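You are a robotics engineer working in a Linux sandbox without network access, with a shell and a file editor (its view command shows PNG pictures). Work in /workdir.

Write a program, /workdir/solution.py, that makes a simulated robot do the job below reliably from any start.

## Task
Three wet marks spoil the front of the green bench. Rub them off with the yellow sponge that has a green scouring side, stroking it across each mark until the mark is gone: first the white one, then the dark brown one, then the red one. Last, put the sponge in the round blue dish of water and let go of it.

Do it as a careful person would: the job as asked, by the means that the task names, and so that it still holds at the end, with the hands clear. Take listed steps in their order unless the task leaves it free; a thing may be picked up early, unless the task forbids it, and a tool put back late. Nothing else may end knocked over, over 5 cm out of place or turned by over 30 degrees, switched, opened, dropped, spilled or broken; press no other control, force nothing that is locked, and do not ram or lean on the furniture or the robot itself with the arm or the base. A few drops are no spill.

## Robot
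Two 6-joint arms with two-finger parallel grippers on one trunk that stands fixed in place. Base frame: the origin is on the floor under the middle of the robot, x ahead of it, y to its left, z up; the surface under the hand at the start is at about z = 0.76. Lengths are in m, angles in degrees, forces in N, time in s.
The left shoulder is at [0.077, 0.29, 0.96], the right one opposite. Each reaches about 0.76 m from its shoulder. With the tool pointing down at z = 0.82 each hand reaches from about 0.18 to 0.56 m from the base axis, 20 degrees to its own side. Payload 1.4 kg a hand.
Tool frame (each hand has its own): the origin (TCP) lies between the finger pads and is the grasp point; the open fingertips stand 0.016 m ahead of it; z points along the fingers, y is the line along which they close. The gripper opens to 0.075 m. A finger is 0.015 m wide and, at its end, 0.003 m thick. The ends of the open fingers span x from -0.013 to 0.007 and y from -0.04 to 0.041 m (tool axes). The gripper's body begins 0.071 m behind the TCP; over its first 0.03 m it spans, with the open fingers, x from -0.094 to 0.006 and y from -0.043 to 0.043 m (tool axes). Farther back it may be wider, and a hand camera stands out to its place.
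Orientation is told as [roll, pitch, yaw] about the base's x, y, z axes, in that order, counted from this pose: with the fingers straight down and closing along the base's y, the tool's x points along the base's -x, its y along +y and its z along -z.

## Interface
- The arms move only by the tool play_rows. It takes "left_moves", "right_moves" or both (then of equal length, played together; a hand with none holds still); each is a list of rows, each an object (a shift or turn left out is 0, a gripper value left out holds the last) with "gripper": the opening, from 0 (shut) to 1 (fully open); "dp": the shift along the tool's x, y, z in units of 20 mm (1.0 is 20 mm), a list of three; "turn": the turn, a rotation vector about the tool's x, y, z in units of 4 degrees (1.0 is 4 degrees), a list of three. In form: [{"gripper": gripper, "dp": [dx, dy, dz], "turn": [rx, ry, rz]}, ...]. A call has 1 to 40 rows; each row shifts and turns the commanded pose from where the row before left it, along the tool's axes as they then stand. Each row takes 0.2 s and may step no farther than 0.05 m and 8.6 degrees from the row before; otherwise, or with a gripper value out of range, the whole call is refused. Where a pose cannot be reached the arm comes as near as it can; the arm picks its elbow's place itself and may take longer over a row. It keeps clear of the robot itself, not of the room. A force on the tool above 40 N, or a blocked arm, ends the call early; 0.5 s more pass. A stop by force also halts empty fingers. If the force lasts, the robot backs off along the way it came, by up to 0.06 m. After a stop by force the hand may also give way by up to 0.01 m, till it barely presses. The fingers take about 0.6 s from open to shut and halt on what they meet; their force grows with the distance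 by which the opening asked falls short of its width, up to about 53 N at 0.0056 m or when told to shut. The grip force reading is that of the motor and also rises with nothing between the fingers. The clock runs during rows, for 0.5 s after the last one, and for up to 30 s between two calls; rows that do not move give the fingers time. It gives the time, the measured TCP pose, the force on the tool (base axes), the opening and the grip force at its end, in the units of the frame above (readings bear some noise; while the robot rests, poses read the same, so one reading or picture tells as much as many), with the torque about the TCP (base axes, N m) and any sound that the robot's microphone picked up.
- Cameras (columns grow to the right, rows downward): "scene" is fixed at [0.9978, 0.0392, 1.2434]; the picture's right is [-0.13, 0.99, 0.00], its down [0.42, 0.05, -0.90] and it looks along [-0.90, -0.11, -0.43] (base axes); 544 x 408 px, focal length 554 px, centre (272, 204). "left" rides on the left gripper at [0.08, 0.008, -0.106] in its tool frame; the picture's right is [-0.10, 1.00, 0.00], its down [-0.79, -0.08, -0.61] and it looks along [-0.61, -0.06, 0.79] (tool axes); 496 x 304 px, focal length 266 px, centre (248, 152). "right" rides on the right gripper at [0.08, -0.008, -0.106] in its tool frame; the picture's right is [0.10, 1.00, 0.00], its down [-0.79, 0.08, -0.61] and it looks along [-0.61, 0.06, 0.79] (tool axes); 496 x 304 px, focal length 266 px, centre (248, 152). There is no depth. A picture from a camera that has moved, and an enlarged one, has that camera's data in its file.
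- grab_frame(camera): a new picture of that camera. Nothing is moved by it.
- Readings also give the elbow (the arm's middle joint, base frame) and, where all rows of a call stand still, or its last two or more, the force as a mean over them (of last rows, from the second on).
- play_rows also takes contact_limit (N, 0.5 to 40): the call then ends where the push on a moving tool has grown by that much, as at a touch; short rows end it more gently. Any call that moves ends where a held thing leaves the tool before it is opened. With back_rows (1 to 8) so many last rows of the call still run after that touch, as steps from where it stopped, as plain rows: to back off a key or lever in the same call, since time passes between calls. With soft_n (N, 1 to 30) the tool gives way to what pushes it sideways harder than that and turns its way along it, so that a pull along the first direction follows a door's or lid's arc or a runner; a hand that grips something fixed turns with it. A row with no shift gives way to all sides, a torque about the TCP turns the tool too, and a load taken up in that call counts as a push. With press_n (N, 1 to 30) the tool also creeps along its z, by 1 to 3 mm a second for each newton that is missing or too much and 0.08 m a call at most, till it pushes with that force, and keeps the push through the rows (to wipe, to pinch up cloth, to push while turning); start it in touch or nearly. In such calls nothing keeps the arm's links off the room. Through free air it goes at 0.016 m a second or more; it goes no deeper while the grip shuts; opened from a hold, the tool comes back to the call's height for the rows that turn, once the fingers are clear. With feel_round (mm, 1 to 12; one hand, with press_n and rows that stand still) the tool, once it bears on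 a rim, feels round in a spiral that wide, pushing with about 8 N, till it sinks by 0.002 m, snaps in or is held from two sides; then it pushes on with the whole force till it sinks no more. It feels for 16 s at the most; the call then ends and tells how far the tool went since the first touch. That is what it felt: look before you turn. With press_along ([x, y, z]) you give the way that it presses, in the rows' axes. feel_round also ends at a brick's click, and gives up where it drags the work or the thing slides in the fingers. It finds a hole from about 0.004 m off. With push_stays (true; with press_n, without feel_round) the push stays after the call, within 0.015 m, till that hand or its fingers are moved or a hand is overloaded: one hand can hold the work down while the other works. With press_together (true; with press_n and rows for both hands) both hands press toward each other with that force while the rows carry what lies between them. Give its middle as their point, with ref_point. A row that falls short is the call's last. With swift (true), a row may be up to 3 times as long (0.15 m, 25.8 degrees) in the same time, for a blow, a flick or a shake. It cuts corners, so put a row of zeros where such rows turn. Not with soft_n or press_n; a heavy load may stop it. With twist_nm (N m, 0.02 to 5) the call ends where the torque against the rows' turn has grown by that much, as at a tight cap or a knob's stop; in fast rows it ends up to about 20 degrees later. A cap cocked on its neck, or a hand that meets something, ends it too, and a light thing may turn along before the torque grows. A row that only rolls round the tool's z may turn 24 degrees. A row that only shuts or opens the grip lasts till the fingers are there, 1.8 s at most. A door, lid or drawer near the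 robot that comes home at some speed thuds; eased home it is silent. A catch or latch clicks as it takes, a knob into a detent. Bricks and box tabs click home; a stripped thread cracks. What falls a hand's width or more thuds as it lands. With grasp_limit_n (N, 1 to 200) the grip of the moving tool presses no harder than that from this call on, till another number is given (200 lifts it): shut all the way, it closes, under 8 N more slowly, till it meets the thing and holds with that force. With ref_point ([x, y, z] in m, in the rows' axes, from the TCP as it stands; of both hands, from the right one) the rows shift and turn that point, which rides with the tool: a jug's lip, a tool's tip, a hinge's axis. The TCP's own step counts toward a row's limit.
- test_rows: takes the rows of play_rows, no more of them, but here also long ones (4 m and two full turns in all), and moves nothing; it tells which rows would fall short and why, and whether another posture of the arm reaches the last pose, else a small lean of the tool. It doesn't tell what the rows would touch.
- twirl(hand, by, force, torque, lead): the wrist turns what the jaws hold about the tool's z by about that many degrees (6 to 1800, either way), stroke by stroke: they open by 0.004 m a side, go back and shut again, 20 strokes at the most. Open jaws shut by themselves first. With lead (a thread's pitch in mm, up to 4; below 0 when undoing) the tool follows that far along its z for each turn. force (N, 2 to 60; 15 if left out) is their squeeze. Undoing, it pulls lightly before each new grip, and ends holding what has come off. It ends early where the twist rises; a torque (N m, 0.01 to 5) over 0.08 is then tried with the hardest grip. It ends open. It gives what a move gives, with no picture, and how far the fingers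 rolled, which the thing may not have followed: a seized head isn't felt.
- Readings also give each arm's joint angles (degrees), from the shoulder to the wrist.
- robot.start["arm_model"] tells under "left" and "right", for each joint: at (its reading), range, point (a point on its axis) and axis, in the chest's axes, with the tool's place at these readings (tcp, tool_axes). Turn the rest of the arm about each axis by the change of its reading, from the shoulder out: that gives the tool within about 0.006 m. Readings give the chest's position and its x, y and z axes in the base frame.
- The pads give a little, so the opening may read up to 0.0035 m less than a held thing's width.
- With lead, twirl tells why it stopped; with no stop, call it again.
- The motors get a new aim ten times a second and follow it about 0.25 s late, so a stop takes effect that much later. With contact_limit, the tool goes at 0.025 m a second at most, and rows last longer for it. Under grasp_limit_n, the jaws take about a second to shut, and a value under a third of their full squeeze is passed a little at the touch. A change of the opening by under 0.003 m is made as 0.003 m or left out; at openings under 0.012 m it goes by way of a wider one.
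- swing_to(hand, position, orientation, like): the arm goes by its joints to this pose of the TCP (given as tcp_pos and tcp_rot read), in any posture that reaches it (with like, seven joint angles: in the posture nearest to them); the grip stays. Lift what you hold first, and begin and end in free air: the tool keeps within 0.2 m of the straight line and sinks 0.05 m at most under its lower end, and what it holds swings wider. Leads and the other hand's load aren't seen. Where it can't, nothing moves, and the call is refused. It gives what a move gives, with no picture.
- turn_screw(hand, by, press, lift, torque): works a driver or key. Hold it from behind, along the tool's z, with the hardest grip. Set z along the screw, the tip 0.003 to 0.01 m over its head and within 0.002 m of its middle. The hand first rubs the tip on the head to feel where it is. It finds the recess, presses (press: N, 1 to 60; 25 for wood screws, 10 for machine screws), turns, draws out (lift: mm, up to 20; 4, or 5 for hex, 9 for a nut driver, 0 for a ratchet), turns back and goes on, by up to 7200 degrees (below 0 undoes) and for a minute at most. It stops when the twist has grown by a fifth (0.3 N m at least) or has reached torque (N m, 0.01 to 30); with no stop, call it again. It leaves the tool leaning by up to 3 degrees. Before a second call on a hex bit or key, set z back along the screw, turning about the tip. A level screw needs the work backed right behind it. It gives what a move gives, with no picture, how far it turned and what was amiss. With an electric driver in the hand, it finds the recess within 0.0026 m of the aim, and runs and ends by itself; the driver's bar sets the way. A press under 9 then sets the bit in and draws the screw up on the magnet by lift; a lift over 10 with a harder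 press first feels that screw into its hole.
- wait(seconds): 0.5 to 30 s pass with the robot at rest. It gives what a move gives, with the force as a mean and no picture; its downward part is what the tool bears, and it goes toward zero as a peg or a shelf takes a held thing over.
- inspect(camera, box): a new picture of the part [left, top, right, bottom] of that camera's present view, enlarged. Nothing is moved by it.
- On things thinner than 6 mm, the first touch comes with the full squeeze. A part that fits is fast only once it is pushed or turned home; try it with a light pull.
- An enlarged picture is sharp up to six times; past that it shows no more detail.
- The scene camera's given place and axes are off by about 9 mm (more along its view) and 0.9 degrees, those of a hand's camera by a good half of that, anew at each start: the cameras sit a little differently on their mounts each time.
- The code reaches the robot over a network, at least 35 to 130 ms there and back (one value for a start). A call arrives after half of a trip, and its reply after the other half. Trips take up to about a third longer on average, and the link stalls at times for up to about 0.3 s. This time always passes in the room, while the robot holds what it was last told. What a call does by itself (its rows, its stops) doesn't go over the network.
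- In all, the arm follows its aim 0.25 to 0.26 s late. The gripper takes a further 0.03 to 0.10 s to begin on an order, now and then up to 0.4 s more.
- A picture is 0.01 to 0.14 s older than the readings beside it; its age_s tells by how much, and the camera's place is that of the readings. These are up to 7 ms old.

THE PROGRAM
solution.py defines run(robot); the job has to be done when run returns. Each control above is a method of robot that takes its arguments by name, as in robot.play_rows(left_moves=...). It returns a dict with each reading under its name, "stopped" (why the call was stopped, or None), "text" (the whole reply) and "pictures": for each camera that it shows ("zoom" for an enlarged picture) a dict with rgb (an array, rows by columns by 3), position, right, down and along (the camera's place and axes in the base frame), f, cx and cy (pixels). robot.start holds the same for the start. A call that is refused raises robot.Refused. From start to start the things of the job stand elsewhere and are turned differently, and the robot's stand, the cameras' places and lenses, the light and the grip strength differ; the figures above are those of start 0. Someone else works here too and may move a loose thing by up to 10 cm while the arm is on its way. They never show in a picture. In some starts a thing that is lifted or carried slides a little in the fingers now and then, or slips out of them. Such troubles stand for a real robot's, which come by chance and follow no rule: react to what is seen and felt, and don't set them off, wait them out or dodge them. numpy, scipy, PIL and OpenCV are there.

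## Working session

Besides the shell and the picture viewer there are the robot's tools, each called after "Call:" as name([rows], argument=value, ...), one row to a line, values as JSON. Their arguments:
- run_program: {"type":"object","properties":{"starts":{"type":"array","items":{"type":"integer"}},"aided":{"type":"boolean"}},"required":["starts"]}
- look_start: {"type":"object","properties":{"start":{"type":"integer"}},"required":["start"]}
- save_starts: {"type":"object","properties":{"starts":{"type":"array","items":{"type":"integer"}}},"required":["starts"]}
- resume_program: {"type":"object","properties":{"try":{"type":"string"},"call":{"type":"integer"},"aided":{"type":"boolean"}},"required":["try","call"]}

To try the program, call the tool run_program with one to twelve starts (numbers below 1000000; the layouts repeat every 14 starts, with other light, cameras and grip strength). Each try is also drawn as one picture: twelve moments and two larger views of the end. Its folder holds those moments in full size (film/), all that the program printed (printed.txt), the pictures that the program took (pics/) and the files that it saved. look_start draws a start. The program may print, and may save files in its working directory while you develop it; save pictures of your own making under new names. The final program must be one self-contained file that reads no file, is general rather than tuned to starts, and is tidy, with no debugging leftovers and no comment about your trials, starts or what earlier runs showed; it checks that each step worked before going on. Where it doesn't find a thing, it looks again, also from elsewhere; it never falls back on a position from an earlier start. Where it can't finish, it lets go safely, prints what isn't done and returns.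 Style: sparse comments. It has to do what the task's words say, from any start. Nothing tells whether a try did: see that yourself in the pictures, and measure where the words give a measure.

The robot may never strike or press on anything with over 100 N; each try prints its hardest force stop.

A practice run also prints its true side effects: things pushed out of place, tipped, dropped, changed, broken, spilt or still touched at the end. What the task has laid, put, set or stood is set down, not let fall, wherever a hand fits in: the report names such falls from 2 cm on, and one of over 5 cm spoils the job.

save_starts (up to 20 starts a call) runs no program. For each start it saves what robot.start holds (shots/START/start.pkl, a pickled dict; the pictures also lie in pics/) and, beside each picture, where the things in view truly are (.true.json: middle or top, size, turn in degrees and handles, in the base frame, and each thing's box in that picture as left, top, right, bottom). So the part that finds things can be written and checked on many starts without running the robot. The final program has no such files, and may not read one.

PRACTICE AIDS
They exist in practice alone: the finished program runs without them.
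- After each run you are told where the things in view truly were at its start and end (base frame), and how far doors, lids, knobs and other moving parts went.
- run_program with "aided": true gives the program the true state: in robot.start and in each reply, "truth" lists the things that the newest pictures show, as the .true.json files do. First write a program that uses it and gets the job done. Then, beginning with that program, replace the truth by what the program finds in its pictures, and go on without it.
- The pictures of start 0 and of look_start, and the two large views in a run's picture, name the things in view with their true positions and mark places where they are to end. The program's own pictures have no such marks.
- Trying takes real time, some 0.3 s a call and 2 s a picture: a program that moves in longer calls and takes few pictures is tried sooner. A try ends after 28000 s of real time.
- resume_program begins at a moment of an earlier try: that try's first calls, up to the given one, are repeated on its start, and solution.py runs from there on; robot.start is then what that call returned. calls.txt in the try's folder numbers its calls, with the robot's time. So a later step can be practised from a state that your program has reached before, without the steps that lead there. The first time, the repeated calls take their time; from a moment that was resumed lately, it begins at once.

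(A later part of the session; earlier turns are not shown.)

View /workdir/dev/t.png

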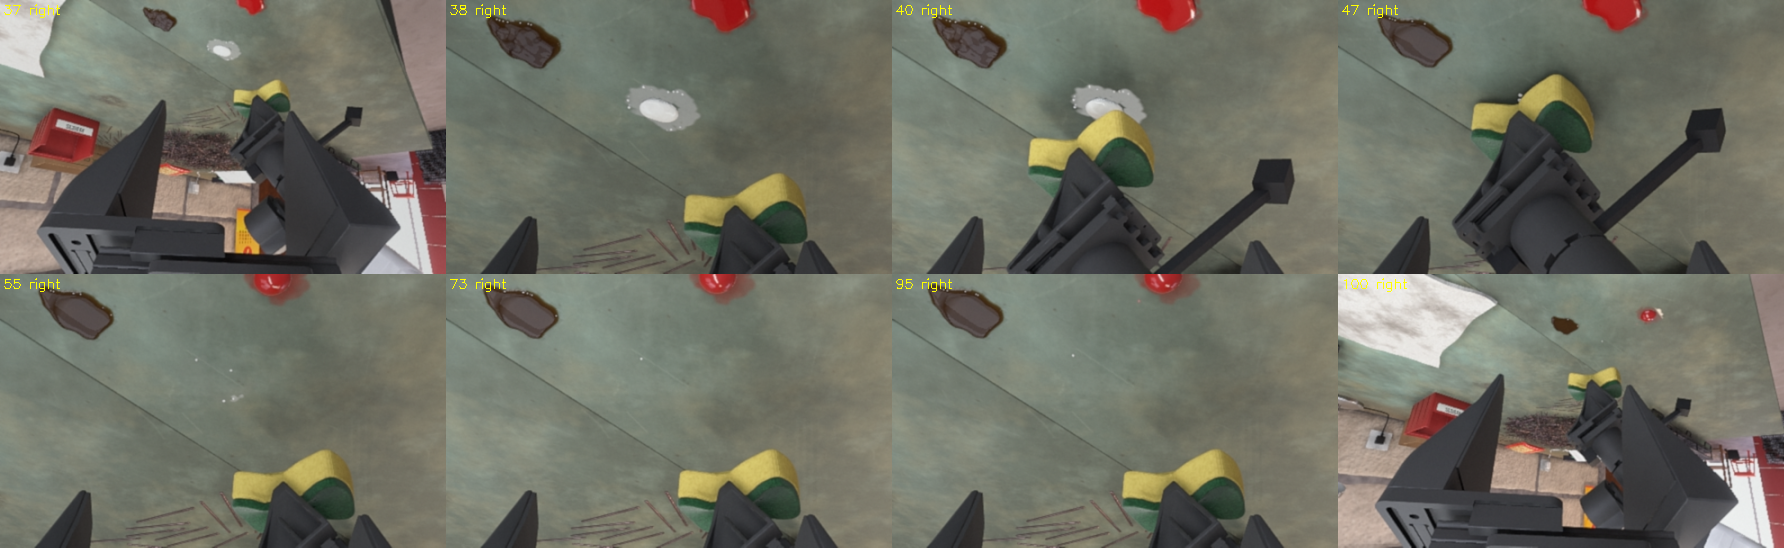

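View /workdir/dev/t2.png

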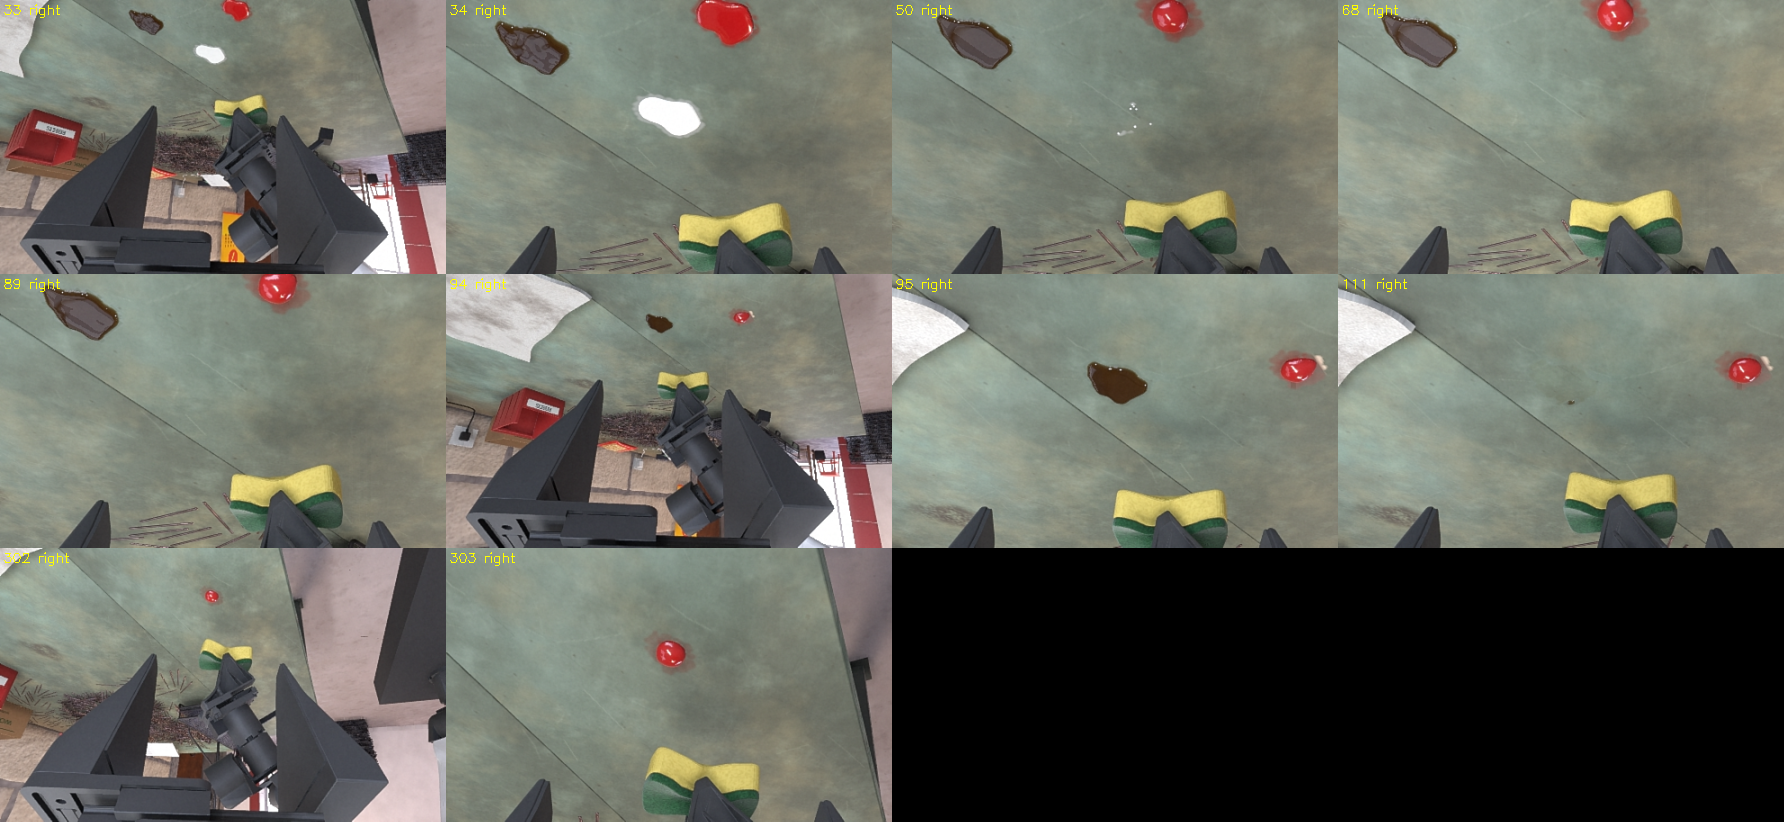

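```bash
cd /workdir && wc -l src/*.py && cat src/a_head.py && cat build.py
```

```text
  146 src/a_head.py
  367 src/b_vision.py
  175 src/c_arm.py
  576 src/d_job.py
   46 src/z_dev.py
 1310 total
"""Rub three wet marks off the bench with the sponge, then leave the sponge in the dish.

One hand holds the sponge, leaning outward for reach. The other hand's camera watches
from a fixed place, so sponge and target are compared in the same view.
"""
from contextlib import suppress
from itertools import product

import cv2
import numpy as np
from scipy.optimize import least_squares
from scipy.spatial.transform import Rotation

BENCH_Z = 0.76
AREA = (0.18, 0.80, -0.52, 0.52)
ORDER = ("white", "brown", "red")
SPONGE = (0.0945, 0.0622, 0.031)
SCOURER = 0.0064
DISH_RIM, DISH_FOOT, DISH_HEIGHT = 0.087, 0.070, 0.054
EYE = np.array([0.08, 0.0, -0.106])
FINGERTIPS = np.array([[0.005, -0.04, 0.016], [0.005, 0.04, 0.016]])
GRIP_Z = BENCH_Z + 0.0225
SQUEEZE = 0.4
PRESS = 0.017
TILTS = (20, 30, 40)

# Balls (x, y, z, radius in the tool frame) round the parts of the hand that hang low
HAND = np.array([[0.087, 0, -0.115, 0.018], [0.04, 0, -0.1, 0.01], [-0.015, 0, -0.075, 0.025]])
# Camera place and the points it looks at, for the left hand; mirrored for the right
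SURVEY = (((0.2, 0.22, 1.12), ((0.42, 0.17, BENCH_Z), (0.55, 0.03, BENCH_Z))),
          ((0.33, 0.2, 1.15), ((0.5, 0.3, BENCH_Z), (0.65, 0.12, BENCH_Z), (0.42, 0.0, BENCH_Z))),
          ((0.2, 0.38, 1.1), ((0.35, 0.3, BENCH_Z), (0.6, 0.35, BENCH_Z), (0.5, 0.05, BENCH_Z))))
# Places of the watching camera: back from, aside of and above what it watches
WATCH_FROM = ((0.16, 0.27, 0.35), (0.08, 0.3, 0.33), (0.0, 0.31, 0.33), (0.26, 0.25, 0.3))
# Stages of the grasp: ahead of and above the sponge's middle
APPROACH = ((-0.1, 0.09), (-0.08, 0.05), (-0.073, 0.014), (-0.04, 0.01), (0.0, 0.007))
# Paths of the sponge, ahead and left of a spot. Its wide end comes down on the spot, since
# the pinched middle would push drops aside.
TO_AND_FRO = ((0.02, 0), (-0.03, 0), (0.028, 0), (-0.03, 0), (0.02, 0))
ALL_OVER = ((0.02, 0), (-0.028, 0), (-0.028, 0.02), (0.028, 0.02), (0.028, -0.02), (-0.028, -0.02),
            (-0.028, 0), (0.02, 0))
# First guess at how far the command must lead the hand in strokes ahead, left, back and right
LEADS = np.array([[-0.004, 0, 0, 0, 2, 0], [-0.014, 0.015, 0, 3, 5, 0],
                  [-0.028, 0, 0, 0, 7, 0], [-0.014, -0.015, 0, -3, 5, 0]])
TOOL_DOWN = np.diag([-1.0, 1.0, -1.0])


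class Trouble(Exception):
    """A step went wrong and may be tried again."""


# ---------------------------------------------------------------- geometry

def turn(roll=0.0, pitch=0.0, yaw=0.0):
    return Rotation.from_euler("xyz", [roll, pitch, yaw], degrees=True).as_matrix()


def angles(matrix):
    return Rotation.from_matrix(matrix).as_euler("xyz", degrees=True)


def stance(place, z, heading, tilt):
    """A tool pose as [x, y, z, roll, pitch, yaw], leaning outward by tilt."""
    return np.array([place[0], place[1], z, 0.0, -tilt, heading])


def tool_axes(pose):
    return turn(*pose[3:]) @ TOOL_DOWN


def shifted(pose, ahead=0.0, left=0.0, up=0.0):
    return pose + np.r_[turn(yaw=pose[5]) @ [ahead, left, up], 0, 0, 0]


def bearing(v):
    return np.degrees(np.arctan2(v[1], v[0]))


def wrap(angle, period=360):
    return (angle + period / 2) % period - period / 2


def apart(a, b):
    return np.linalg.norm(np.asarray(a)[..., :2] - np.asarray(b)[..., :2], axis=-1)


def at_height(p, z):
    return np.array([p[0], p[1], z])


def project(pic, points):
    d = np.asarray(points, float) - pic["position"]
    depth = np.maximum(d @ pic["along"], 1e-3)
    return np.stack([pic["cx"] + pic["f"] * (d @ pic["right"]) / depth,
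                     pic["cy"] + pic["f"] * (d @ pic["down"]) / depth], -1)


def ray(pic, uv):
    return pic["along"] + ((uv[0] - pic["cx"]) * pic["right"]
                           + (uv[1] - pic["cy"]) * pic["down"]) / pic["f"]


def on_level(origin, direction, z):
    return origin + direction * (z - origin[2]) / min(direction[2], -1e-3)


def in_area(p):
    return AREA[0] < p[0] < AREA[1] and AREA[2] < p[1] < AREA[3]


def overlap(a, b):
    return (a & b).sum() / max(1, (a | b).sum())


def rounded_slab(low, high, low_edge, high_edge, corner=0.0078):
    points = []
    for z, edge, inward in ((low, low_edge, 1), (high, high_edge, -1)):
        for b in np.radians([0, 45, 90]):
            radius = corner - edge * (1 - np.sin(b))
            for k, (sx, sy) in enumerate(((1, 1), (-1, 1), (-1, -1), (1, -1))):
                for a in np.radians([0, 30, 60, 90]) + k * np.pi / 2:
                    points.append([sx * (SPONGE[0] / 2 - corner) + radius * np.cos(a),
                                   sy * (SPONGE[1] / 2 - corner) + radius * np.sin(a),
                                   z + inward * edge * (1 - np.cos(b))])
    return np.array(points)


def pinched(slab):
    """The two convex halves of a slab that is squeezed in its middle."""
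    end = slab[slab[:, 0] > 0]
    half = np.r_[end, end * [0.55, 0.9, 1], end * [0, 0.5, 1]]
    return half, half * [-1, 1, 1]


def circle(radius, z=0.0, n=48):
    a = np.linspace(0, 2 * np.pi, n, endpoint=False)
    return np.c_[radius * np.cos(a), radius * np.sin(a), np.full(n, z)]


SEAM = SPONGE[2] / 2 - SCOURER
WHOLE = rounded_slab(-SPONGE[2] / 2, SPONGE[2] / 2, 0.0035, 0.001)
GREEN_PART = rounded_slab(SEAM, SPONGE[2] / 2, 0.0001, 0.001)
YELLOW_PART = rounded_slab(-SPONGE[2] / 2, SEAM, 0.0035, 0.0001)
DISH = np.r_[circle(DISH_RIM), circle(DISH_FOOT, -DISH_HEIGHT)]


import sys,re
final='--final' in sys.argv
parts=['a_head','b_vision','c_arm','d_job']+([] if final else ['z_dev'])
s=''
for n in parts:
    s=s.rstrip('\n')+('\n\n\n' if s else '')+open(f'/workdir/src/{n}.py').read().lstrip('\n')
if final: s=''.join(l for l in s.splitlines(True) if not l.rstrip().endswith('# dev'))
for f in [a for a in sys.argv[1:] if a.endswith('.py')]: s+='\n\n'+open(f).read()
compile(s,'solution.py','exec')
open('/workdir/solution.py','w').write(s.rstrip('\n')+'\n')
print(len(s.splitlines()),'lines')
```

```bash
cd /workdir && cat src/b_vision.py
```

```text
# ---------------------------------------------------------------- vision

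def morph(mask, operation, size):
    kernel = np.ones((size, size), np.uint8)
    return cv2.morphologyEx(mask.astype(np.uint8), operation, kernel) > 0


def grow(mask, size):
    return morph(mask, cv2.MORPH_DILATE, size)


def tidy(mask, size):
    return morph(morph(mask, cv2.MORPH_CLOSE, 3), cv2.MORPH_OPEN, size)


def blobs(mask, least):
    n, labels, stats, _ = cv2.connectedComponentsWithStats(mask.astype(np.uint8))
    order = 1 + np.argsort(-stats[1:, cv2.CC_STAT_AREA])
    return [labels == k for k in order[:40] if stats[k, cv2.CC_STAT_AREA] >= least]


def middle(mask):
    return np.array([columns.mean(), rows.mean()]) + 0.5


def filled_hull(uv, shape):
    drawn = np.zeros(shape, np.uint8)
    cv2.fillConvexPoly(drawn, cv2.convexHull(uv.clip(-5000, 5000).astype(np.int32)), 1)
    return drawn > 0


class Colours:
    """Log colour ratios of a picture, which hardly change with the light."""

    def __init__(self, pic):
        self.log = np.log(cv2.GaussianBlur(pic["rgb"].astype(np.float32), (0, 0), 0.8) + 6)
        r, g, b = np.moveaxis(self.log, 2, 0)
        top = self.log.max(2)
        self.greenness = g - (r + b) / 2
        self.greenish = (g - r > 0.03) & (g - b > 0.03)
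        self.yellow = (np.minimum(r, g) - b > 0.5) & (g - r < 0.1) & (r - g < 0.4)
        self.green = (self.greenness > 0.23) & (g - r >= 0.1) & (g - b > 0.1)
        self.blue = (b - r > 0.2) & (b - g > 0.035) & (g - r > 0.1)
        grey = (top < np.log(100)) & (top - self.log.min(2) < 0.2) & (self.greenness < 0.015)
        self.metal = morph(grey, cv2.MORPH_OPEN, 5)


def contour(mask, keep):
    """Up to about 120 points on the border of a mask, where keep is set."""
    found = cv2.findContours(mask.astype(np.uint8), cv2.RETR_EXTERNAL, cv2.CHAIN_APPROX_NONE)[0]
    if not found:
        return np.zeros((0, 2)), 0.0
    border = np.concatenate(found)[:, 0]
    inner = np.zeros_like(keep)
    inner[2:-2, 2:-2] = keep[2:-2, 2:-2]
    free = inner[border[:, 1], border[:, 0]]
    return border[free][::max(1, len(border) // 120)] + 0.5, free.mean()


def outside(pic, solid, points):
    """Pixel distance of border points from the outline of a convex solid."""
    uv = project(pic, solid)
    hull = uv[cv2.convexHull(uv.astype(np.float32), returnPoints=False)[:, 0]]
    edge = np.roll(hull, -1, 0) - hull
    normal = edge[:, ::-1] * [1, -1] / (np.linalg.norm(edge, axis=1)[:, None] + 1e-9)
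    return (points @ normal.T - (hull * normal).sum(1)).max(1) + 0.45


def sponge_mask(pic, colours):
    """Pixels of the sponge: yellow beside deep green, plus the paler sheen of its top."""
    c, parts = colours, []
    for blob in blobs(tidy(c.yellow | c.green, 3), 120):
        score = min(2 * (blob & c.yellow).sum(), 4 * (blob & c.green).sum())
        place = on_level(pic["position"], ray(pic, middle(blob)), BENCH_Z + 0.02)
        if score > 15 and in_area(place):
            parts.append((score, blob, place))
    if not parts:
        return None
    place = max(parts, key=lambda part: part[0])[2]
    seed = np.any([blob for _, blob, p in parts if apart(p, place) < 0.11], 0)
    distance = cv2.distanceTransform((~seed).astype(np.uint8), cv2.DIST_L2, 3) / np.sqrt(seed.sum())
    around = c.greenness[(distance > 0.05) & (distance < 1) & ~c.metal]
    base = np.percentile(around, 45) if around.size else 0.05
    top = (c.greenness > base + 0.05) & c.greenish & (distance < 1.5) & ~c.yellow
    core = c.greenness[morph(top, cv2.MORPH_ERODE, 5)]
    if core.size:
        top &= c.greenness > base + 0.5 * (np.percentile(core, 30) - base)
    parts = [b for b in blobs(tidy(c.yellow | top, 5), 20) if (b & seed).any()]
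    return np.any(parts, 0) if parts else None


class Sponge:
    """Pose of the sponge in one picture; axes has its length as x and the bench normal as z."""
    LIES = {"flat": (0, 2), "flipped": (180, 2), "edge": (90, 1)}

    def __init__(self, pic, colours, mask, lie, guess, known_axes=None):
        c = colours
        self.lie = lie
        roll, standing = self.LIES[lie]
        self.level = BENCH_Z + SPONGE[standing] / 2
        clear = ~grow(c.metal & ~mask, 9)
        by_yellow = grow(c.yellow & mask, 3)
        outline, self.seen = contour(mask, clear if known_axes is None else clear & by_yellow)
        seam, _ = contour(morph(mask & ~c.yellow, cv2.MORPH_OPEN, 3), clear & by_yellow)
        prior = np.eye(3) if known_axes is None else known_axes
        slack = [0.04, 0.04, 1e3] if known_axes is None else [0.003] * 3

        def misfit(v):
            body = Rotation.from_rotvec(v[3:]).as_matrix() @ start @ turn(roll)
            green_side = (pic["position"] - v[:3]) @ body[:, 2] > SEAM
            near = GREEN_PART if green_side else YELLOW_PART
            return np.r_[outside(pic, WHOLE @ body.T + v[:3], outline),
                         outside(pic, near @ body.T + v[:3], seam),
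                         v[3:] / slack, (v[2] - self.level) / 0.02]

        start = prior @ turn(yaw=guess[1])
        fit = least_squares(misfit, np.r_[guess[0], 0, 0, 0], loss="soft_l1",
                            x_scale=[0.01] * 3 + [0.1] * 3, max_nfev=40)
        self.centre = fit.x[:3]
        self.axes = Rotation.from_rotvec(fit.x[3:]).as_matrix() @ start
        self.yaw = bearing(self.axes[:, 0])
        self.place = on_level(pic["position"], self.centre - pic["position"], self.level)
        drawn = project(pic, WHOLE @ (self.axes @ turn(roll)).T + self.centre)
        shown = filled_hull(drawn, mask.shape) & ~c.metal
        self.match = overlap(shown, mask)
        self.cost = fit.cost / max(len(outline), 1) + 5 * (1 - self.match)
        self.sound = (len(outline) > 20 and abs(self.centre[2] - self.level) < 0.07
                      and self.axes[2, 2] > np.cos(np.radians(18)))


def find_sponge(pic):
    colours = Colours(pic)
    mask = sponge_mask(pic, colours)
    if mask is None:
        return None
    place = on_level(pic["position"], ray(pic, middle(mask)), BENCH_Z + 0.02)
    fits = []
    for lie in Sponge.LIES:
        yaws = range(0, 360 if lie == "edge" else 180, 45)
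        fits += [Sponge(pic, colours, mask, lie, (place, yaw)) for yaw in yaws]
        best = min((f for f in fits if f.sound), key=lambda f: f.cost, default=None)
        if best and best.match > 0.9 and best.cost < 0.8:
            break
    return best if best and best.match > 0.65 and best.seen > 0.45 else None


def find_held_sponge(pic, lie, heading, near):
    """Middle of the pinched sponge, which is held at the height of the point near."""
    c = Colours(pic)

    def lifted(uv):
        return on_level(pic["position"], ray(pic, uv), near[2])

    parts = [b for b in blobs(tidy(c.yellow, 3), 60) if apart(lifted(middle(b)), near) < 0.13]
    if not parts:
        return None
    yellow, axes = np.any(parts, 0), turn(Sponge.LIES[lie][0], 0, heading)
    evidence = np.pad(np.where(yellow, 1, np.where(c.metal, 0, -0.5)).astype(np.float32), 60)
    place = lifted(middle(yellow))
    for _ in range(3):
        band, cover = (np.any([filled_hull(project(pic, half @ axes.T + place), yellow.shape)
                               for half in pinched(part)], 0) for part in (YELLOW_PART, GREEN_PART))
        if lie == "flat":
            band &= ~cover
        scores = cv2.matchTemplate(evidence, band.astype(np.float32), cv2.TM_CCORR)
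        place = lifted(project(pic, place) + cv2.minMaxLoc(scores)[3] - 60)
    dev("held fit", place, near, round(scores.max() / max(1, band.sum()), 2))  # dev
    return place if scores.max() > 0.2 * band.sum() else None


def find_dish(pic):
    """Middle of the dish's rim."""
    c, level = Colours(pic), BENCH_Z + DISH_HEIGHT
    clear = ~grow(c.metal | c.yellow | c.green, 9)
    parts = blobs(tidy(c.blue, 3), 200)[:6]
    places = [on_level(pic["position"], ray(pic, middle(p)), level - 0.02) for p in parts]
    for guess in filter(in_area, places[:3]):
        mask = np.any([p for p, q in zip(parts, places) if apart(q, guess) < 0.14], 0)
        within = morph(filled_hull(np.argwhere(mask)[:, ::-1], mask.shape), cv2.MORPH_ERODE, 7)
        outline, _ = contour(mask, clear & ~within)
        if len(outline) < 20:
            continue

        def misfit(v):
            solid = DISH @ Rotation.from_rotvec([v[3], v[4], 0]).as_matrix().T + v[:3]
            return np.r_[outside(pic, solid, outline), v[3:] / 0.03, (v[2] - level) / 0.02]

        fit = least_squares(misfit, np.r_[guess[:2], level, 0, 0], loss="soft_l1", x_scale=0.01)
        sectors = {int(bearing(uv) // 30) for uv in outline - project(pic, fit.x[:3])}
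        if np.median(np.abs(fit.fun)) < 1.5 and abs(fit.x[2] - level) < 0.06 and len(sectors) > 6:
            return on_level(pic["position"], fit.x[:3] - pic["position"], level)
    return None


def lies_in_dish(pic, dish):
    """Whether the sponge, dark with water, shows inside the rim and nowhere else."""
    c = Colours(pic)
    inside = filled_hull(project(pic, dish + circle(DISH_RIM - 0.005)), c.blue.shape)
    wet = inside & morph(c.log[..., 1] - c.log[..., 2] > -0.01, cv2.MORPH_OPEN, 5)
    dry = sponge_mask(pic, c)
    dev("in dish", wet.sum() / inside.sum(), None if dry is None else (dry & ~inside).sum() / inside.sum())  # dev
    return wet.sum() > 0.12 * inside.sum() and (dry is None or (dry & ~inside).sum() < 0.03 * inside.sum())


class Patch:
    """A picture redrawn as the bench from above, in log colours."""

    def __init__(self, pic, area, cell):
        self.cell = cell
        x, y = np.meshgrid(np.arange(area[0], area[1], cell), np.arange(area[2], area[3], cell),
                           indexing="ij")
        self.points = np.stack([x, y, np.full_like(x, BENCH_Z)], -1)
        self.uv = (project(pic, self.points) - 0.5).clip(-10, 5000).astype(np.float32)
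        c = Colours(pic)
        things = np.zeros_like(c.metal)
        for blob in blobs(grow(c.metal, 5), 100):
            if blob[[0, -1]].any() or blob[:, [0, -1]].any():
                things |= blob
        for blob in blobs(tidy(c.blue, 5), 200):
            things |= filled_hull(np.argwhere(blob)[:, ::-1], blob.shape)
        sponge = sponge_mask(pic, c)
        if sponge is not None:
            things |= grow(sponge, 5)
        self.log = self.redraw(c.log)
        self.free = self.redraw((~things).astype(np.float32)) > 0.99
        self.bench = self.free & (self.redraw(c.greenness) > 0)

    def redraw(self, image):
        return cv2.remap(image, self.uv[..., 0], self.uv[..., 1], cv2.INTER_LINEAR)

    def contrast(self, reach=0.1):
        """Log colour against the median of the bench around."""
        if self.bench.sum() < 50:
            return np.zeros_like(self.log)
        size = int(reach / self.cell) | 1
        weight = cv2.blur(self.bench.astype(np.float32), (size, size))[..., None]
        mean = cv2.blur(self.log * self.bench[..., None], (size, size))
        mean = (mean + 1e-3 * np.median(self.log[self.bench], 0)) / (weight + 1e-3)
        filled = np.where(self.bench[..., None], self.log, mean)
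        ground = cv2.medianBlur(((filled - 3) * 98).clip(0, 255).astype(np.uint8), size)
        return self.log - ((ground + 0.5) / 98 + 3).astype(np.float32)


def find_marks(pic):
    """List of (colour, place, whole) for the wet marks that a picture shows."""
    patch = Patch(pic, AREA, 0.002)
    d = patch.contrast()
    redder = d[..., 0] - d[..., 1]
    odd = patch.free & ((d.min(2) > 0.22) | (redder > 0.3) | ((redder > 0.11) & (d[..., 1] < -0.1)))
    marks = []
    for blob in blobs(tidy(odd, 5), 60):
        place = patch.points[blob].mean(0)
        ring = grow(blob, 15) & ~grow(blob, 7) & patch.free
        if ring.sum() < 80 or patch.bench[ring].mean() < 0.7:
            continue
        ground = np.median(patch.log[ring], 0)
        tint = np.median(patch.log[blob], 0) - ground
        alike = tidy(patch.free & ((patch.log - ground) @ tint > 0.55 * tint @ tint), 3)
        labels = cv2.connectedComponents(alike.astype(np.uint8))[1]
        spread = blob | (alike & np.isin(labels, labels[blob]))
        if apart(patch.points[spread], place).max() > 0.06:
            continue
        r, g, b = tint
        reddest = np.median(patch.log[blob & (redder >= np.percentile(redder[blob], 75))], 0) - ground
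        if reddest[0] - reddest[1] > 0.35 and reddest[0] > 0.05:
            colour = "red"
        elif min(r, g, b) > 0.2 and np.percentile(d[..., 1][grow(blob, 5)], 4) > -0.25:
            colour = "white"
        elif r - g > 0.1 and g < 0.1:
            colour = "brown"
        else:
            continue
        marks.append((colour, place, patch.free[grow(blob, 5)].mean() > 0.97))
    return marks


def stands_out(contrast, limit):
    d = cv2.GaussianBlur(contrast, (0, 0), 1.0)
    return (np.abs(d.mean(2)) > limit) | (np.abs(d[..., 0] - d[..., 1]) > 0.6 * limit)


class Stain:
    """Follows what is left of a mark through patches that were all taken from one view."""

    def __init__(self, patch, place, others, untouched):
        distance = apart(patch.points, place)
        self.first = self.now = patch.contrast(0.06)
        self.unknown = distance < (0.045 if untouched else 0.065)
        fixtures = grow(stands_out(self.first, 0.16) & ~self.unknown, 7)
        self.zone = (distance < 0.095) & ~fixtures & ~grow(~patch.free, 7)
        for other in others:
            self.zone &= apart(patch.points, other) > 0.045

    def remains(self, patch, rubbed):
        """The largest spot that is left, or None, and whether the last rubbing made a change."""
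        before, self.now = self.now, patch.contrast(0.06)
        zone = self.zone & ~grow(~patch.free, 7)
        if zone[self.unknown].sum() < 0.6 * self.zone[self.unknown].sum():
            raise Trouble("the mark is hidden")
        changed = zone & morph(stands_out(self.now - before, 0.06), cv2.MORPH_OPEN, 2)
        new = stands_out(self.now - self.first, 0.1) & stands_out(self.now, 0.07)
        left = zone & np.where(self.unknown, stands_out(self.now, 0.14), new)
        self.blot = (zone & morph(stands_out(self.now, 0.2), cv2.MORPH_OPEN, 5)).sum() > 40
        if not self.blot:
            self.zone &= ~grow(left & ~grow(changed, 7) & (apart(patch.points, rubbed) < 0.03), 3)
        spots = blobs(left & self.zone, 4)
        dev("remains", [(s.sum(), patch.points[s].mean(0)[:2] - rubbed[:2]) for s in spots[:4]], changed.sum(), self.blot)  # dev
        return patch.points[spots[0]].mean(0) if spots else None, bool(blobs(changed, 40))


def find_fingertips(pic):
    c, tips = Colours(pic), []
    for left, right in ((125, 225), (275, 375)):
        value = c.log[85:175, left:right].max(2)
        dark, light = np.percentile(value[60:], 15), np.median(value[:30])
        finger = (value < dark + 0.6 * (light - dark)) & (c.greenness[85:175, left:right] < 0.05)
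        found = blobs(morph(finger, cv2.MORPH_OPEN, 3), 200)
        if not found:
            return None
        top = np.nonzero(found[0].any(1))[0][0]
        end = found[0][top:top + 6]
        if not 5 < top < 65 or end.sum() > 70:
            return None
        tips.append([left + middle(end)[0], 85 + top])
    return np.array(tips)


def sightings(pic):
    """List of (name, place, weight) for all that a picture shows of the job."""
    found = [(colour, place, 1.0 if whole else 0.5) for colour, place, whole in find_marks(pic)]
    sponge, dish = find_sponge(pic), find_dish(pic)
    if sponge:
        found.append(("sponge", sponge.place, 1.0))
    if dish is not None:
        found.append(("dish", dish, 1.0))
    return found


def locate(views):
    """Places that the views agree on, allowing each camera to be turned from where it is read."""
    places, kept = {}, []
    for name in ORDER + ("sponge", "dish"):
        seen = [(k, p, w) for k, (_, _, found) in enumerate(views) for n, p, w in found if n == name]
        groups = [[s for s in seen if apart(s[1], p) < 0.08] for _, p, _ in seen]
        best = max(groups, key=lambda group: sum(s[2] for s in group), default=[])
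        if sum(s[2] for s in best) >= 2:
            kept += [(len(places), *s) for s in best]
            places[name] = np.median([s[1] for s in best], 0)
    if not places:
        return {}
    thing, view, point, weight = map(np.array, zip(*kept))
    eye = np.array([v[0]["position"] for v in views])[view]
    slack = np.array([[v[1]] for v in views])

    def unit(v):
        return v / np.linalg.norm(v, axis=1)[:, None]

    def misfit(v):
        twists, flat = v[:3 * len(views)].reshape(-1, 3), v[3 * len(views):].reshape(-1, 2)
        turned = Rotation.from_rotvec(twists[view]).apply(unit(point - eye))
        error = turned - unit(np.c_[flat[thing], point[:, 2]] - eye)
        return np.r_[(error * weight[:, None]).ravel() / 0.015, (twists / slack).ravel()]

    start = np.r_[np.zeros(3 * len(views)), np.ravel([p[:2] for p in places.values()])]
    flat = least_squares(misfit, start, loss="soft_l1").x[3 * len(views):].reshape(-1, 2)
    return {name: at_height(p, BENCH_Z) for name, p in zip(places, flat)}
```

```bash
cd /workdir && cat src/c_arm.py && cat src/z_dev.py
```

```text
# ---------------------------------------------------------------- arms

class Arm:
    JOINTS = [0, 1, 3, 4, 5, 6]

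    def __init__(self, robot, side):
        self.robot, self.side, self.sign = robot, side, 1 if side == "left" else -1
        model, chest = robot.start["arm_model"][side], np.array(robot.start["chest position"])
        self.at = np.radians(model["at"])[self.JOINTS]
        self.low, self.high = np.radians(model["range"])[self.JOINTS].T
        self.pivots = np.array(model["point"])[self.JOINTS] + chest
        self.hinges = np.array(model["axis"])[self.JOINTS]
        self.hinges /= np.linalg.norm(self.hinges, axis=1)[:, None]
        self.tcp = np.array(model["tcp"]) + chest
        self.tool = Rotation.from_matrix(np.array(model["tool_axes"]).T).as_matrix()
        self.base = self.pivots[0]
        self.note(robot.start)
        self.command = self.pose.copy()
        self.tips = []
        self.bias = np.zeros(3)
        self.tilt, self.askew, self.floor = 0, np.zeros(2), GRIP_Z
        self.held_at, self.held_view = self.pose[:3], None
        self.leads = LEADS.copy()

    def note(self, reply):
        self.pose = np.r_[reply[self.side + "_tcp_pos"], reply[self.side + "_tcp_rot"]]
        self.width = reply[self.side + "_grip_width"]
        self.squeeze = reply[self.side + "_finger_force"]

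    def outward(self, place):
        return bearing(np.asarray(place)[:2] - self.base[:2])

    def reaches(self, pose, spare=0.0):
        """Whether the joints allow this pose, moved outward by spare."""
        goal = pose[:3] + turn(yaw=self.outward(pose)) @ [spare, 0, 0]
        goal_axes, q, before = tool_axes(pose), self.at.copy(), np.inf
        for count in range(60):
            rotation, shift, pivots, hinges = np.eye(3), np.zeros(3), [], []
            steps = Rotation.from_rotvec(self.hinges * (q - self.at)[:, None]).as_matrix()
            for pivot, hinge, step in zip(self.pivots, self.hinges, steps):
                pivots.append(rotation @ pivot + shift)
                hinges.append(rotation @ hinge)
                shift, rotation = pivots[-1] - rotation @ step @ pivot, rotation @ step
            tcp = rotation @ self.tcp + shift
            twist = Rotation.from_matrix(goal_axes @ (rotation @ self.tool).T).as_rotvec()
            error = np.r_[goal - tcp, 0.2 * twist]
            size = np.linalg.norm(error)
            if size < 0.001 or (count > 12 and size > 0.97 * before):
                break
            jacobian = np.vstack([np.cross(hinges, tcp - pivots).T, 0.2 * np.transpose(hinges)])
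            dq = np.linalg.solve(jacobian.T @ jacobian + 3e-4 * np.eye(6), jacobian.T @ error)
            q = np.clip(q + dq * min(1, 0.4 / np.abs(dq).max()), self.low + 0.06, self.high - 0.06)
            before = size
        return size < 0.001

    def spare(self, pose, enough=0.05):
        """How much farther out the arm could hold this pose; below zero if it can't."""
        if self.reaches(pose, enough):
            return enough if self.reaches(pose) else -0.1
        low, high = -0.11, enough
        for _ in range(5):
            half = (low + high) / 2
            low, high = (half, high) if self.reaches(pose, half) else (low, half)
        return low

    def within_reach(self, pose):
        """This pose, drawn in as far as the arm needs."""
        if self.reaches(pose, 0.008):
            return pose
        inward = self.spare(pose, 0.008) - 0.008
        nearer = pose + np.r_[turn(yaw=self.outward(pose)) @ [inward, 0, 0], 0, 0, 0]
        return nearer if self.reaches(nearer) else pose

    def holding(self, pose):
        """This pose with the height and lean at which the held sponge lies flat on the bench."""
        return np.r_[pose[:2], self.floor, pose[3:5] + self.askew, pose[5]]

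    def play(self, rows):
        """Play rows; gives the reason if they did not all run as asked."""
        try:
            reply = self.robot.play_rows(**{self.side + "_moves": rows})
        except self.robot.Refused as refusal:
            raise Trouble(f"a move was refused ({refusal})") from refusal
        self.note(reply)
        dev_reply(self, reply)  # dev
        return reply["stopped"] or ("out of reach" if "out of reach" in reply["text"] else None)

    def move(self, goal, step=0.035, rest=0):
        """Move the commanded pose straight to the goal and tell whether it got there."""
        for _ in range(3):
            change, lag, rows = goal - self.command, self.pose - self.command, []
            n = min(38, int(max(np.linalg.norm(change[:3]) / step, np.abs(change[3:]).sum() / 8)) + 1)
            for k in range(n):
                axes, following = (tool_axes(self.command + change * j / n) for j in (k, k + 1))
                twist = Rotation.from_matrix(axes.T @ following).as_rotvec()
                rows.append({"dp": (axes.T @ change[:3] / n / 0.02).tolist(),
                             "turn": (np.degrees(twist) / 4).tolist()})
            reason = self.play(rows + [{}] * rest)
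            if reason is None:
                self.command = goal.copy()
                return True
            self.command = self.pose - lag if reason == "out of reach" else self.pose.copy()
            # The soft sponge can set off the loss alarm while it is still held
            if "left the tool" not in reason or not self.holds():
                break
        return False

    def settle(self, goal, within=0.002, step=0.012, tries=4):
        """Bring the measured pose to the goal, against sag and friction."""
        for attempt in range(tries):
            error = goal - self.pose
            if np.abs(error[:3]).max() < within and np.abs(error[3:]).max() < 1.5:
                break
            if not self.move(self.command + error * (0.8 if attempt else 1), step=step):
                raise Trouble(f"the {self.side} hand could not get there")

    def travel(self, goal, height):
        """Go to the goal, crossing over at no less than this height."""
        way = [goal]
        if apart(self.command, goal) > 0.03 or abs(goal[5] - self.command[5]) > 15:
            way = [np.r_[p[:2], height, p[3:]] for p in (self.command, goal) if p[2] < height - 0.01] + way
        arrived = all(self.move(self.within_reach(p), rest=p is goal) for p in way)
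        if np.abs(self.pose - self.command)[:3].max() > 0.025:
            self.command = self.pose.copy()
        return arrived

    def park(self):
        place = stance((0.24, self.sign * 0.38), 1.03, self.sign * 15, 10)
        if np.abs(place - self.command).max() > 1e-6:
            self.travel(place, 0.92)

    def grip(self, opening):
        for _ in range(2):
            if not self.play([{"gripper": opening}, {}, {}]):
                break
            self.command = self.pose.copy()

    def holds(self):
        return self.squeeze > 2.5 and 0.02 < self.width < 0.06

    def viewpoint(self, target, eye):
        """The pose that shows the target from the eye's place, clear of the fingers."""
        line = target - eye
        tilt = np.degrees(np.arctan2(np.hypot(*line[:2]), -line[2])) - 20
        pose = stance(eye, eye[2], bearing(line), tilt)
        pose[:3] -= tool_axes(pose) @ EYE
        return pose

    def look(self, target, eye):
        self.travel(self.viewpoint(target, eye), 0.92)
        return self.picture()

    def sponge_in_view(self):
        colours = Colours(self.picture())
        return morph(colours.yellow | colours.green, cv2.MORPH_OPEN, 5)[:200, 100:400]

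    def picture(self, box=None):
        """A picture whose camera place is corrected by where it shows the fingertips."""
        if box is None:
            reply = self.robot.grab_frame(camera=self.side)
        else:
            reply = self.robot.inspect(camera=self.side, box=box)
        pic, axes = dict(reply["pictures"]["zoom" if box else self.side]), tool_axes(self.pose)
        tips = find_fingertips(pic) if box is None and self.width > 0.073 else None
        if tips is not None:
            points = self.pose[:3] + FINGERTIPS @ axes.T
            fit = least_squares(lambda v: (project(pic, points - axes @ v) - tips).ravel(), [0, 0, 0])
            if np.abs(fit.x).max() < 0.015:
                self.tips.append(fit.x)
        if self.tips:
            pic["position"] = pic["position"] + axes @ np.median(self.tips, 0)
        dev_picture(self, reply, pic)  # dev
        return pic


import pickle, time, json
np.set_printoptions(precision=4, suppress=True, linewidth=220, legacy="1.25" if np.__version__ > "2" else False)
DEV = {"pics": [], "patches": [], "n": 0, "t": 0, "reply": None}
def dev(*a):
    print(f"[{DEV['n']} {DEV['t']}]", *a, file=DEV["f"], flush=True)
def dev_start(robot):
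    DEV["f"] = open("log.txt", "w"); DEV["robot"] = robot; DEV["t0"] = time.time()
    DEV["truth"] = {x["name"]: x for x in robot.start.get("truth", [])}
def dev_seen(reply):
    DEV["n"] += 1; DEV["t"] = reply.get("time_s", DEV["t"]); DEV["reply"] = reply
    for x in reply.get("truth", []):
        old = DEV["truth"].get(x["name"])
        if old and "dish" in x["name"] and apart(old["centre"], x["centre"]) > 0.004:
            dev("DISH MOVED", old["centre"], x["centre"])
        DEV["truth"][x["name"]] = x
def dev_reply(arm, reply):
    dev_seen(reply)
    if reply["stopped"] or "out of reach" in reply["text"]:
        dev("STOP", arm.side, reply["stopped"], [l for l in reply["text"].split("\n") if "reach" in l], arm.command, arm.pose, arm.width, arm.squeeze)
    extra = [k for k in reply if not k.startswith(("left_", "right_", "chest", "text", "time", "truth", "pict", "stop", "left joints", "right joints"))]
    if extra: dev("EXTRA", {k: reply[k] for k in extra})
def dev_picture(arm, reply, pic):
    dev_seen(reply)
    DEV["pics"].append((DEV["n"], arm.side, pic, arm.pose.copy(), reply.get("truth")))
def dev_truth(tag, arm):
    out = ""
    if DEV["truth"]:
        r = DEV["robot"].grab_frame(camera=arm.side); dev_seen(r)
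        DEV["pics"].append((DEV["n"], arm.side + " " + tag, r["pictures"][arm.side], arm.pose.copy(), r.get("truth")))
        s = DEV["truth"].get("sponge"); d = [x for k, x in DEV["truth"].items() if "dish" in k]
        if s:
            c = np.array(s["corners"])
            out = f"sponge {s['centre']} zs {c[:, 2]} rel {turn(yaw=-arm.pose[5]) @ (np.array(s['centre']) - arm.pose[:3])} dish-sponge {(np.array(d[0]['centre']) - s['centre'])[:2] if d else None}"
    dev(tag, arm.side, arm.pose, "err", (arm.pose - arm.command)[:3], arm.width, arm.squeeze, out)
def dev_patch(colour, patch):
    DEV["patches"].append((DEV["n"], colour, DEV["pics"][-1][2], patch.points[0, 0], patch.points[-1, -1]))
def dev_end(job):
    dev("END", job.todo, job.setbacks, round(time.time() - DEV["t0"]))
    pickle.dump({k: DEV[k] for k in ("pics", "patches")}, open("log.pkl", "wb"))
def dev_state(job):
    a=lambda v: v.tolist() if isinstance(v,np.ndarray) else v
    st={"todo":job.todo,"places":{k:a(v) for k,v in job.places.items()},"dish_in_scene":a(job.dish_in_scene),"touched":sorted(job.touched),"holder":job.holder and job.holder.side,"lie":job.lie,
        "arms":[{k:a(getattr(m,k)) for k in ("command","pose","width","squeeze","bias","tilt","askew","floor","held_at","leads")}|{"tips":[a(t) for t in m.tips]} for m in job.arms]}
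    open("states.txt","a").write(f"{DEV['n']} {json.dumps(st, default=float)}\n")
```

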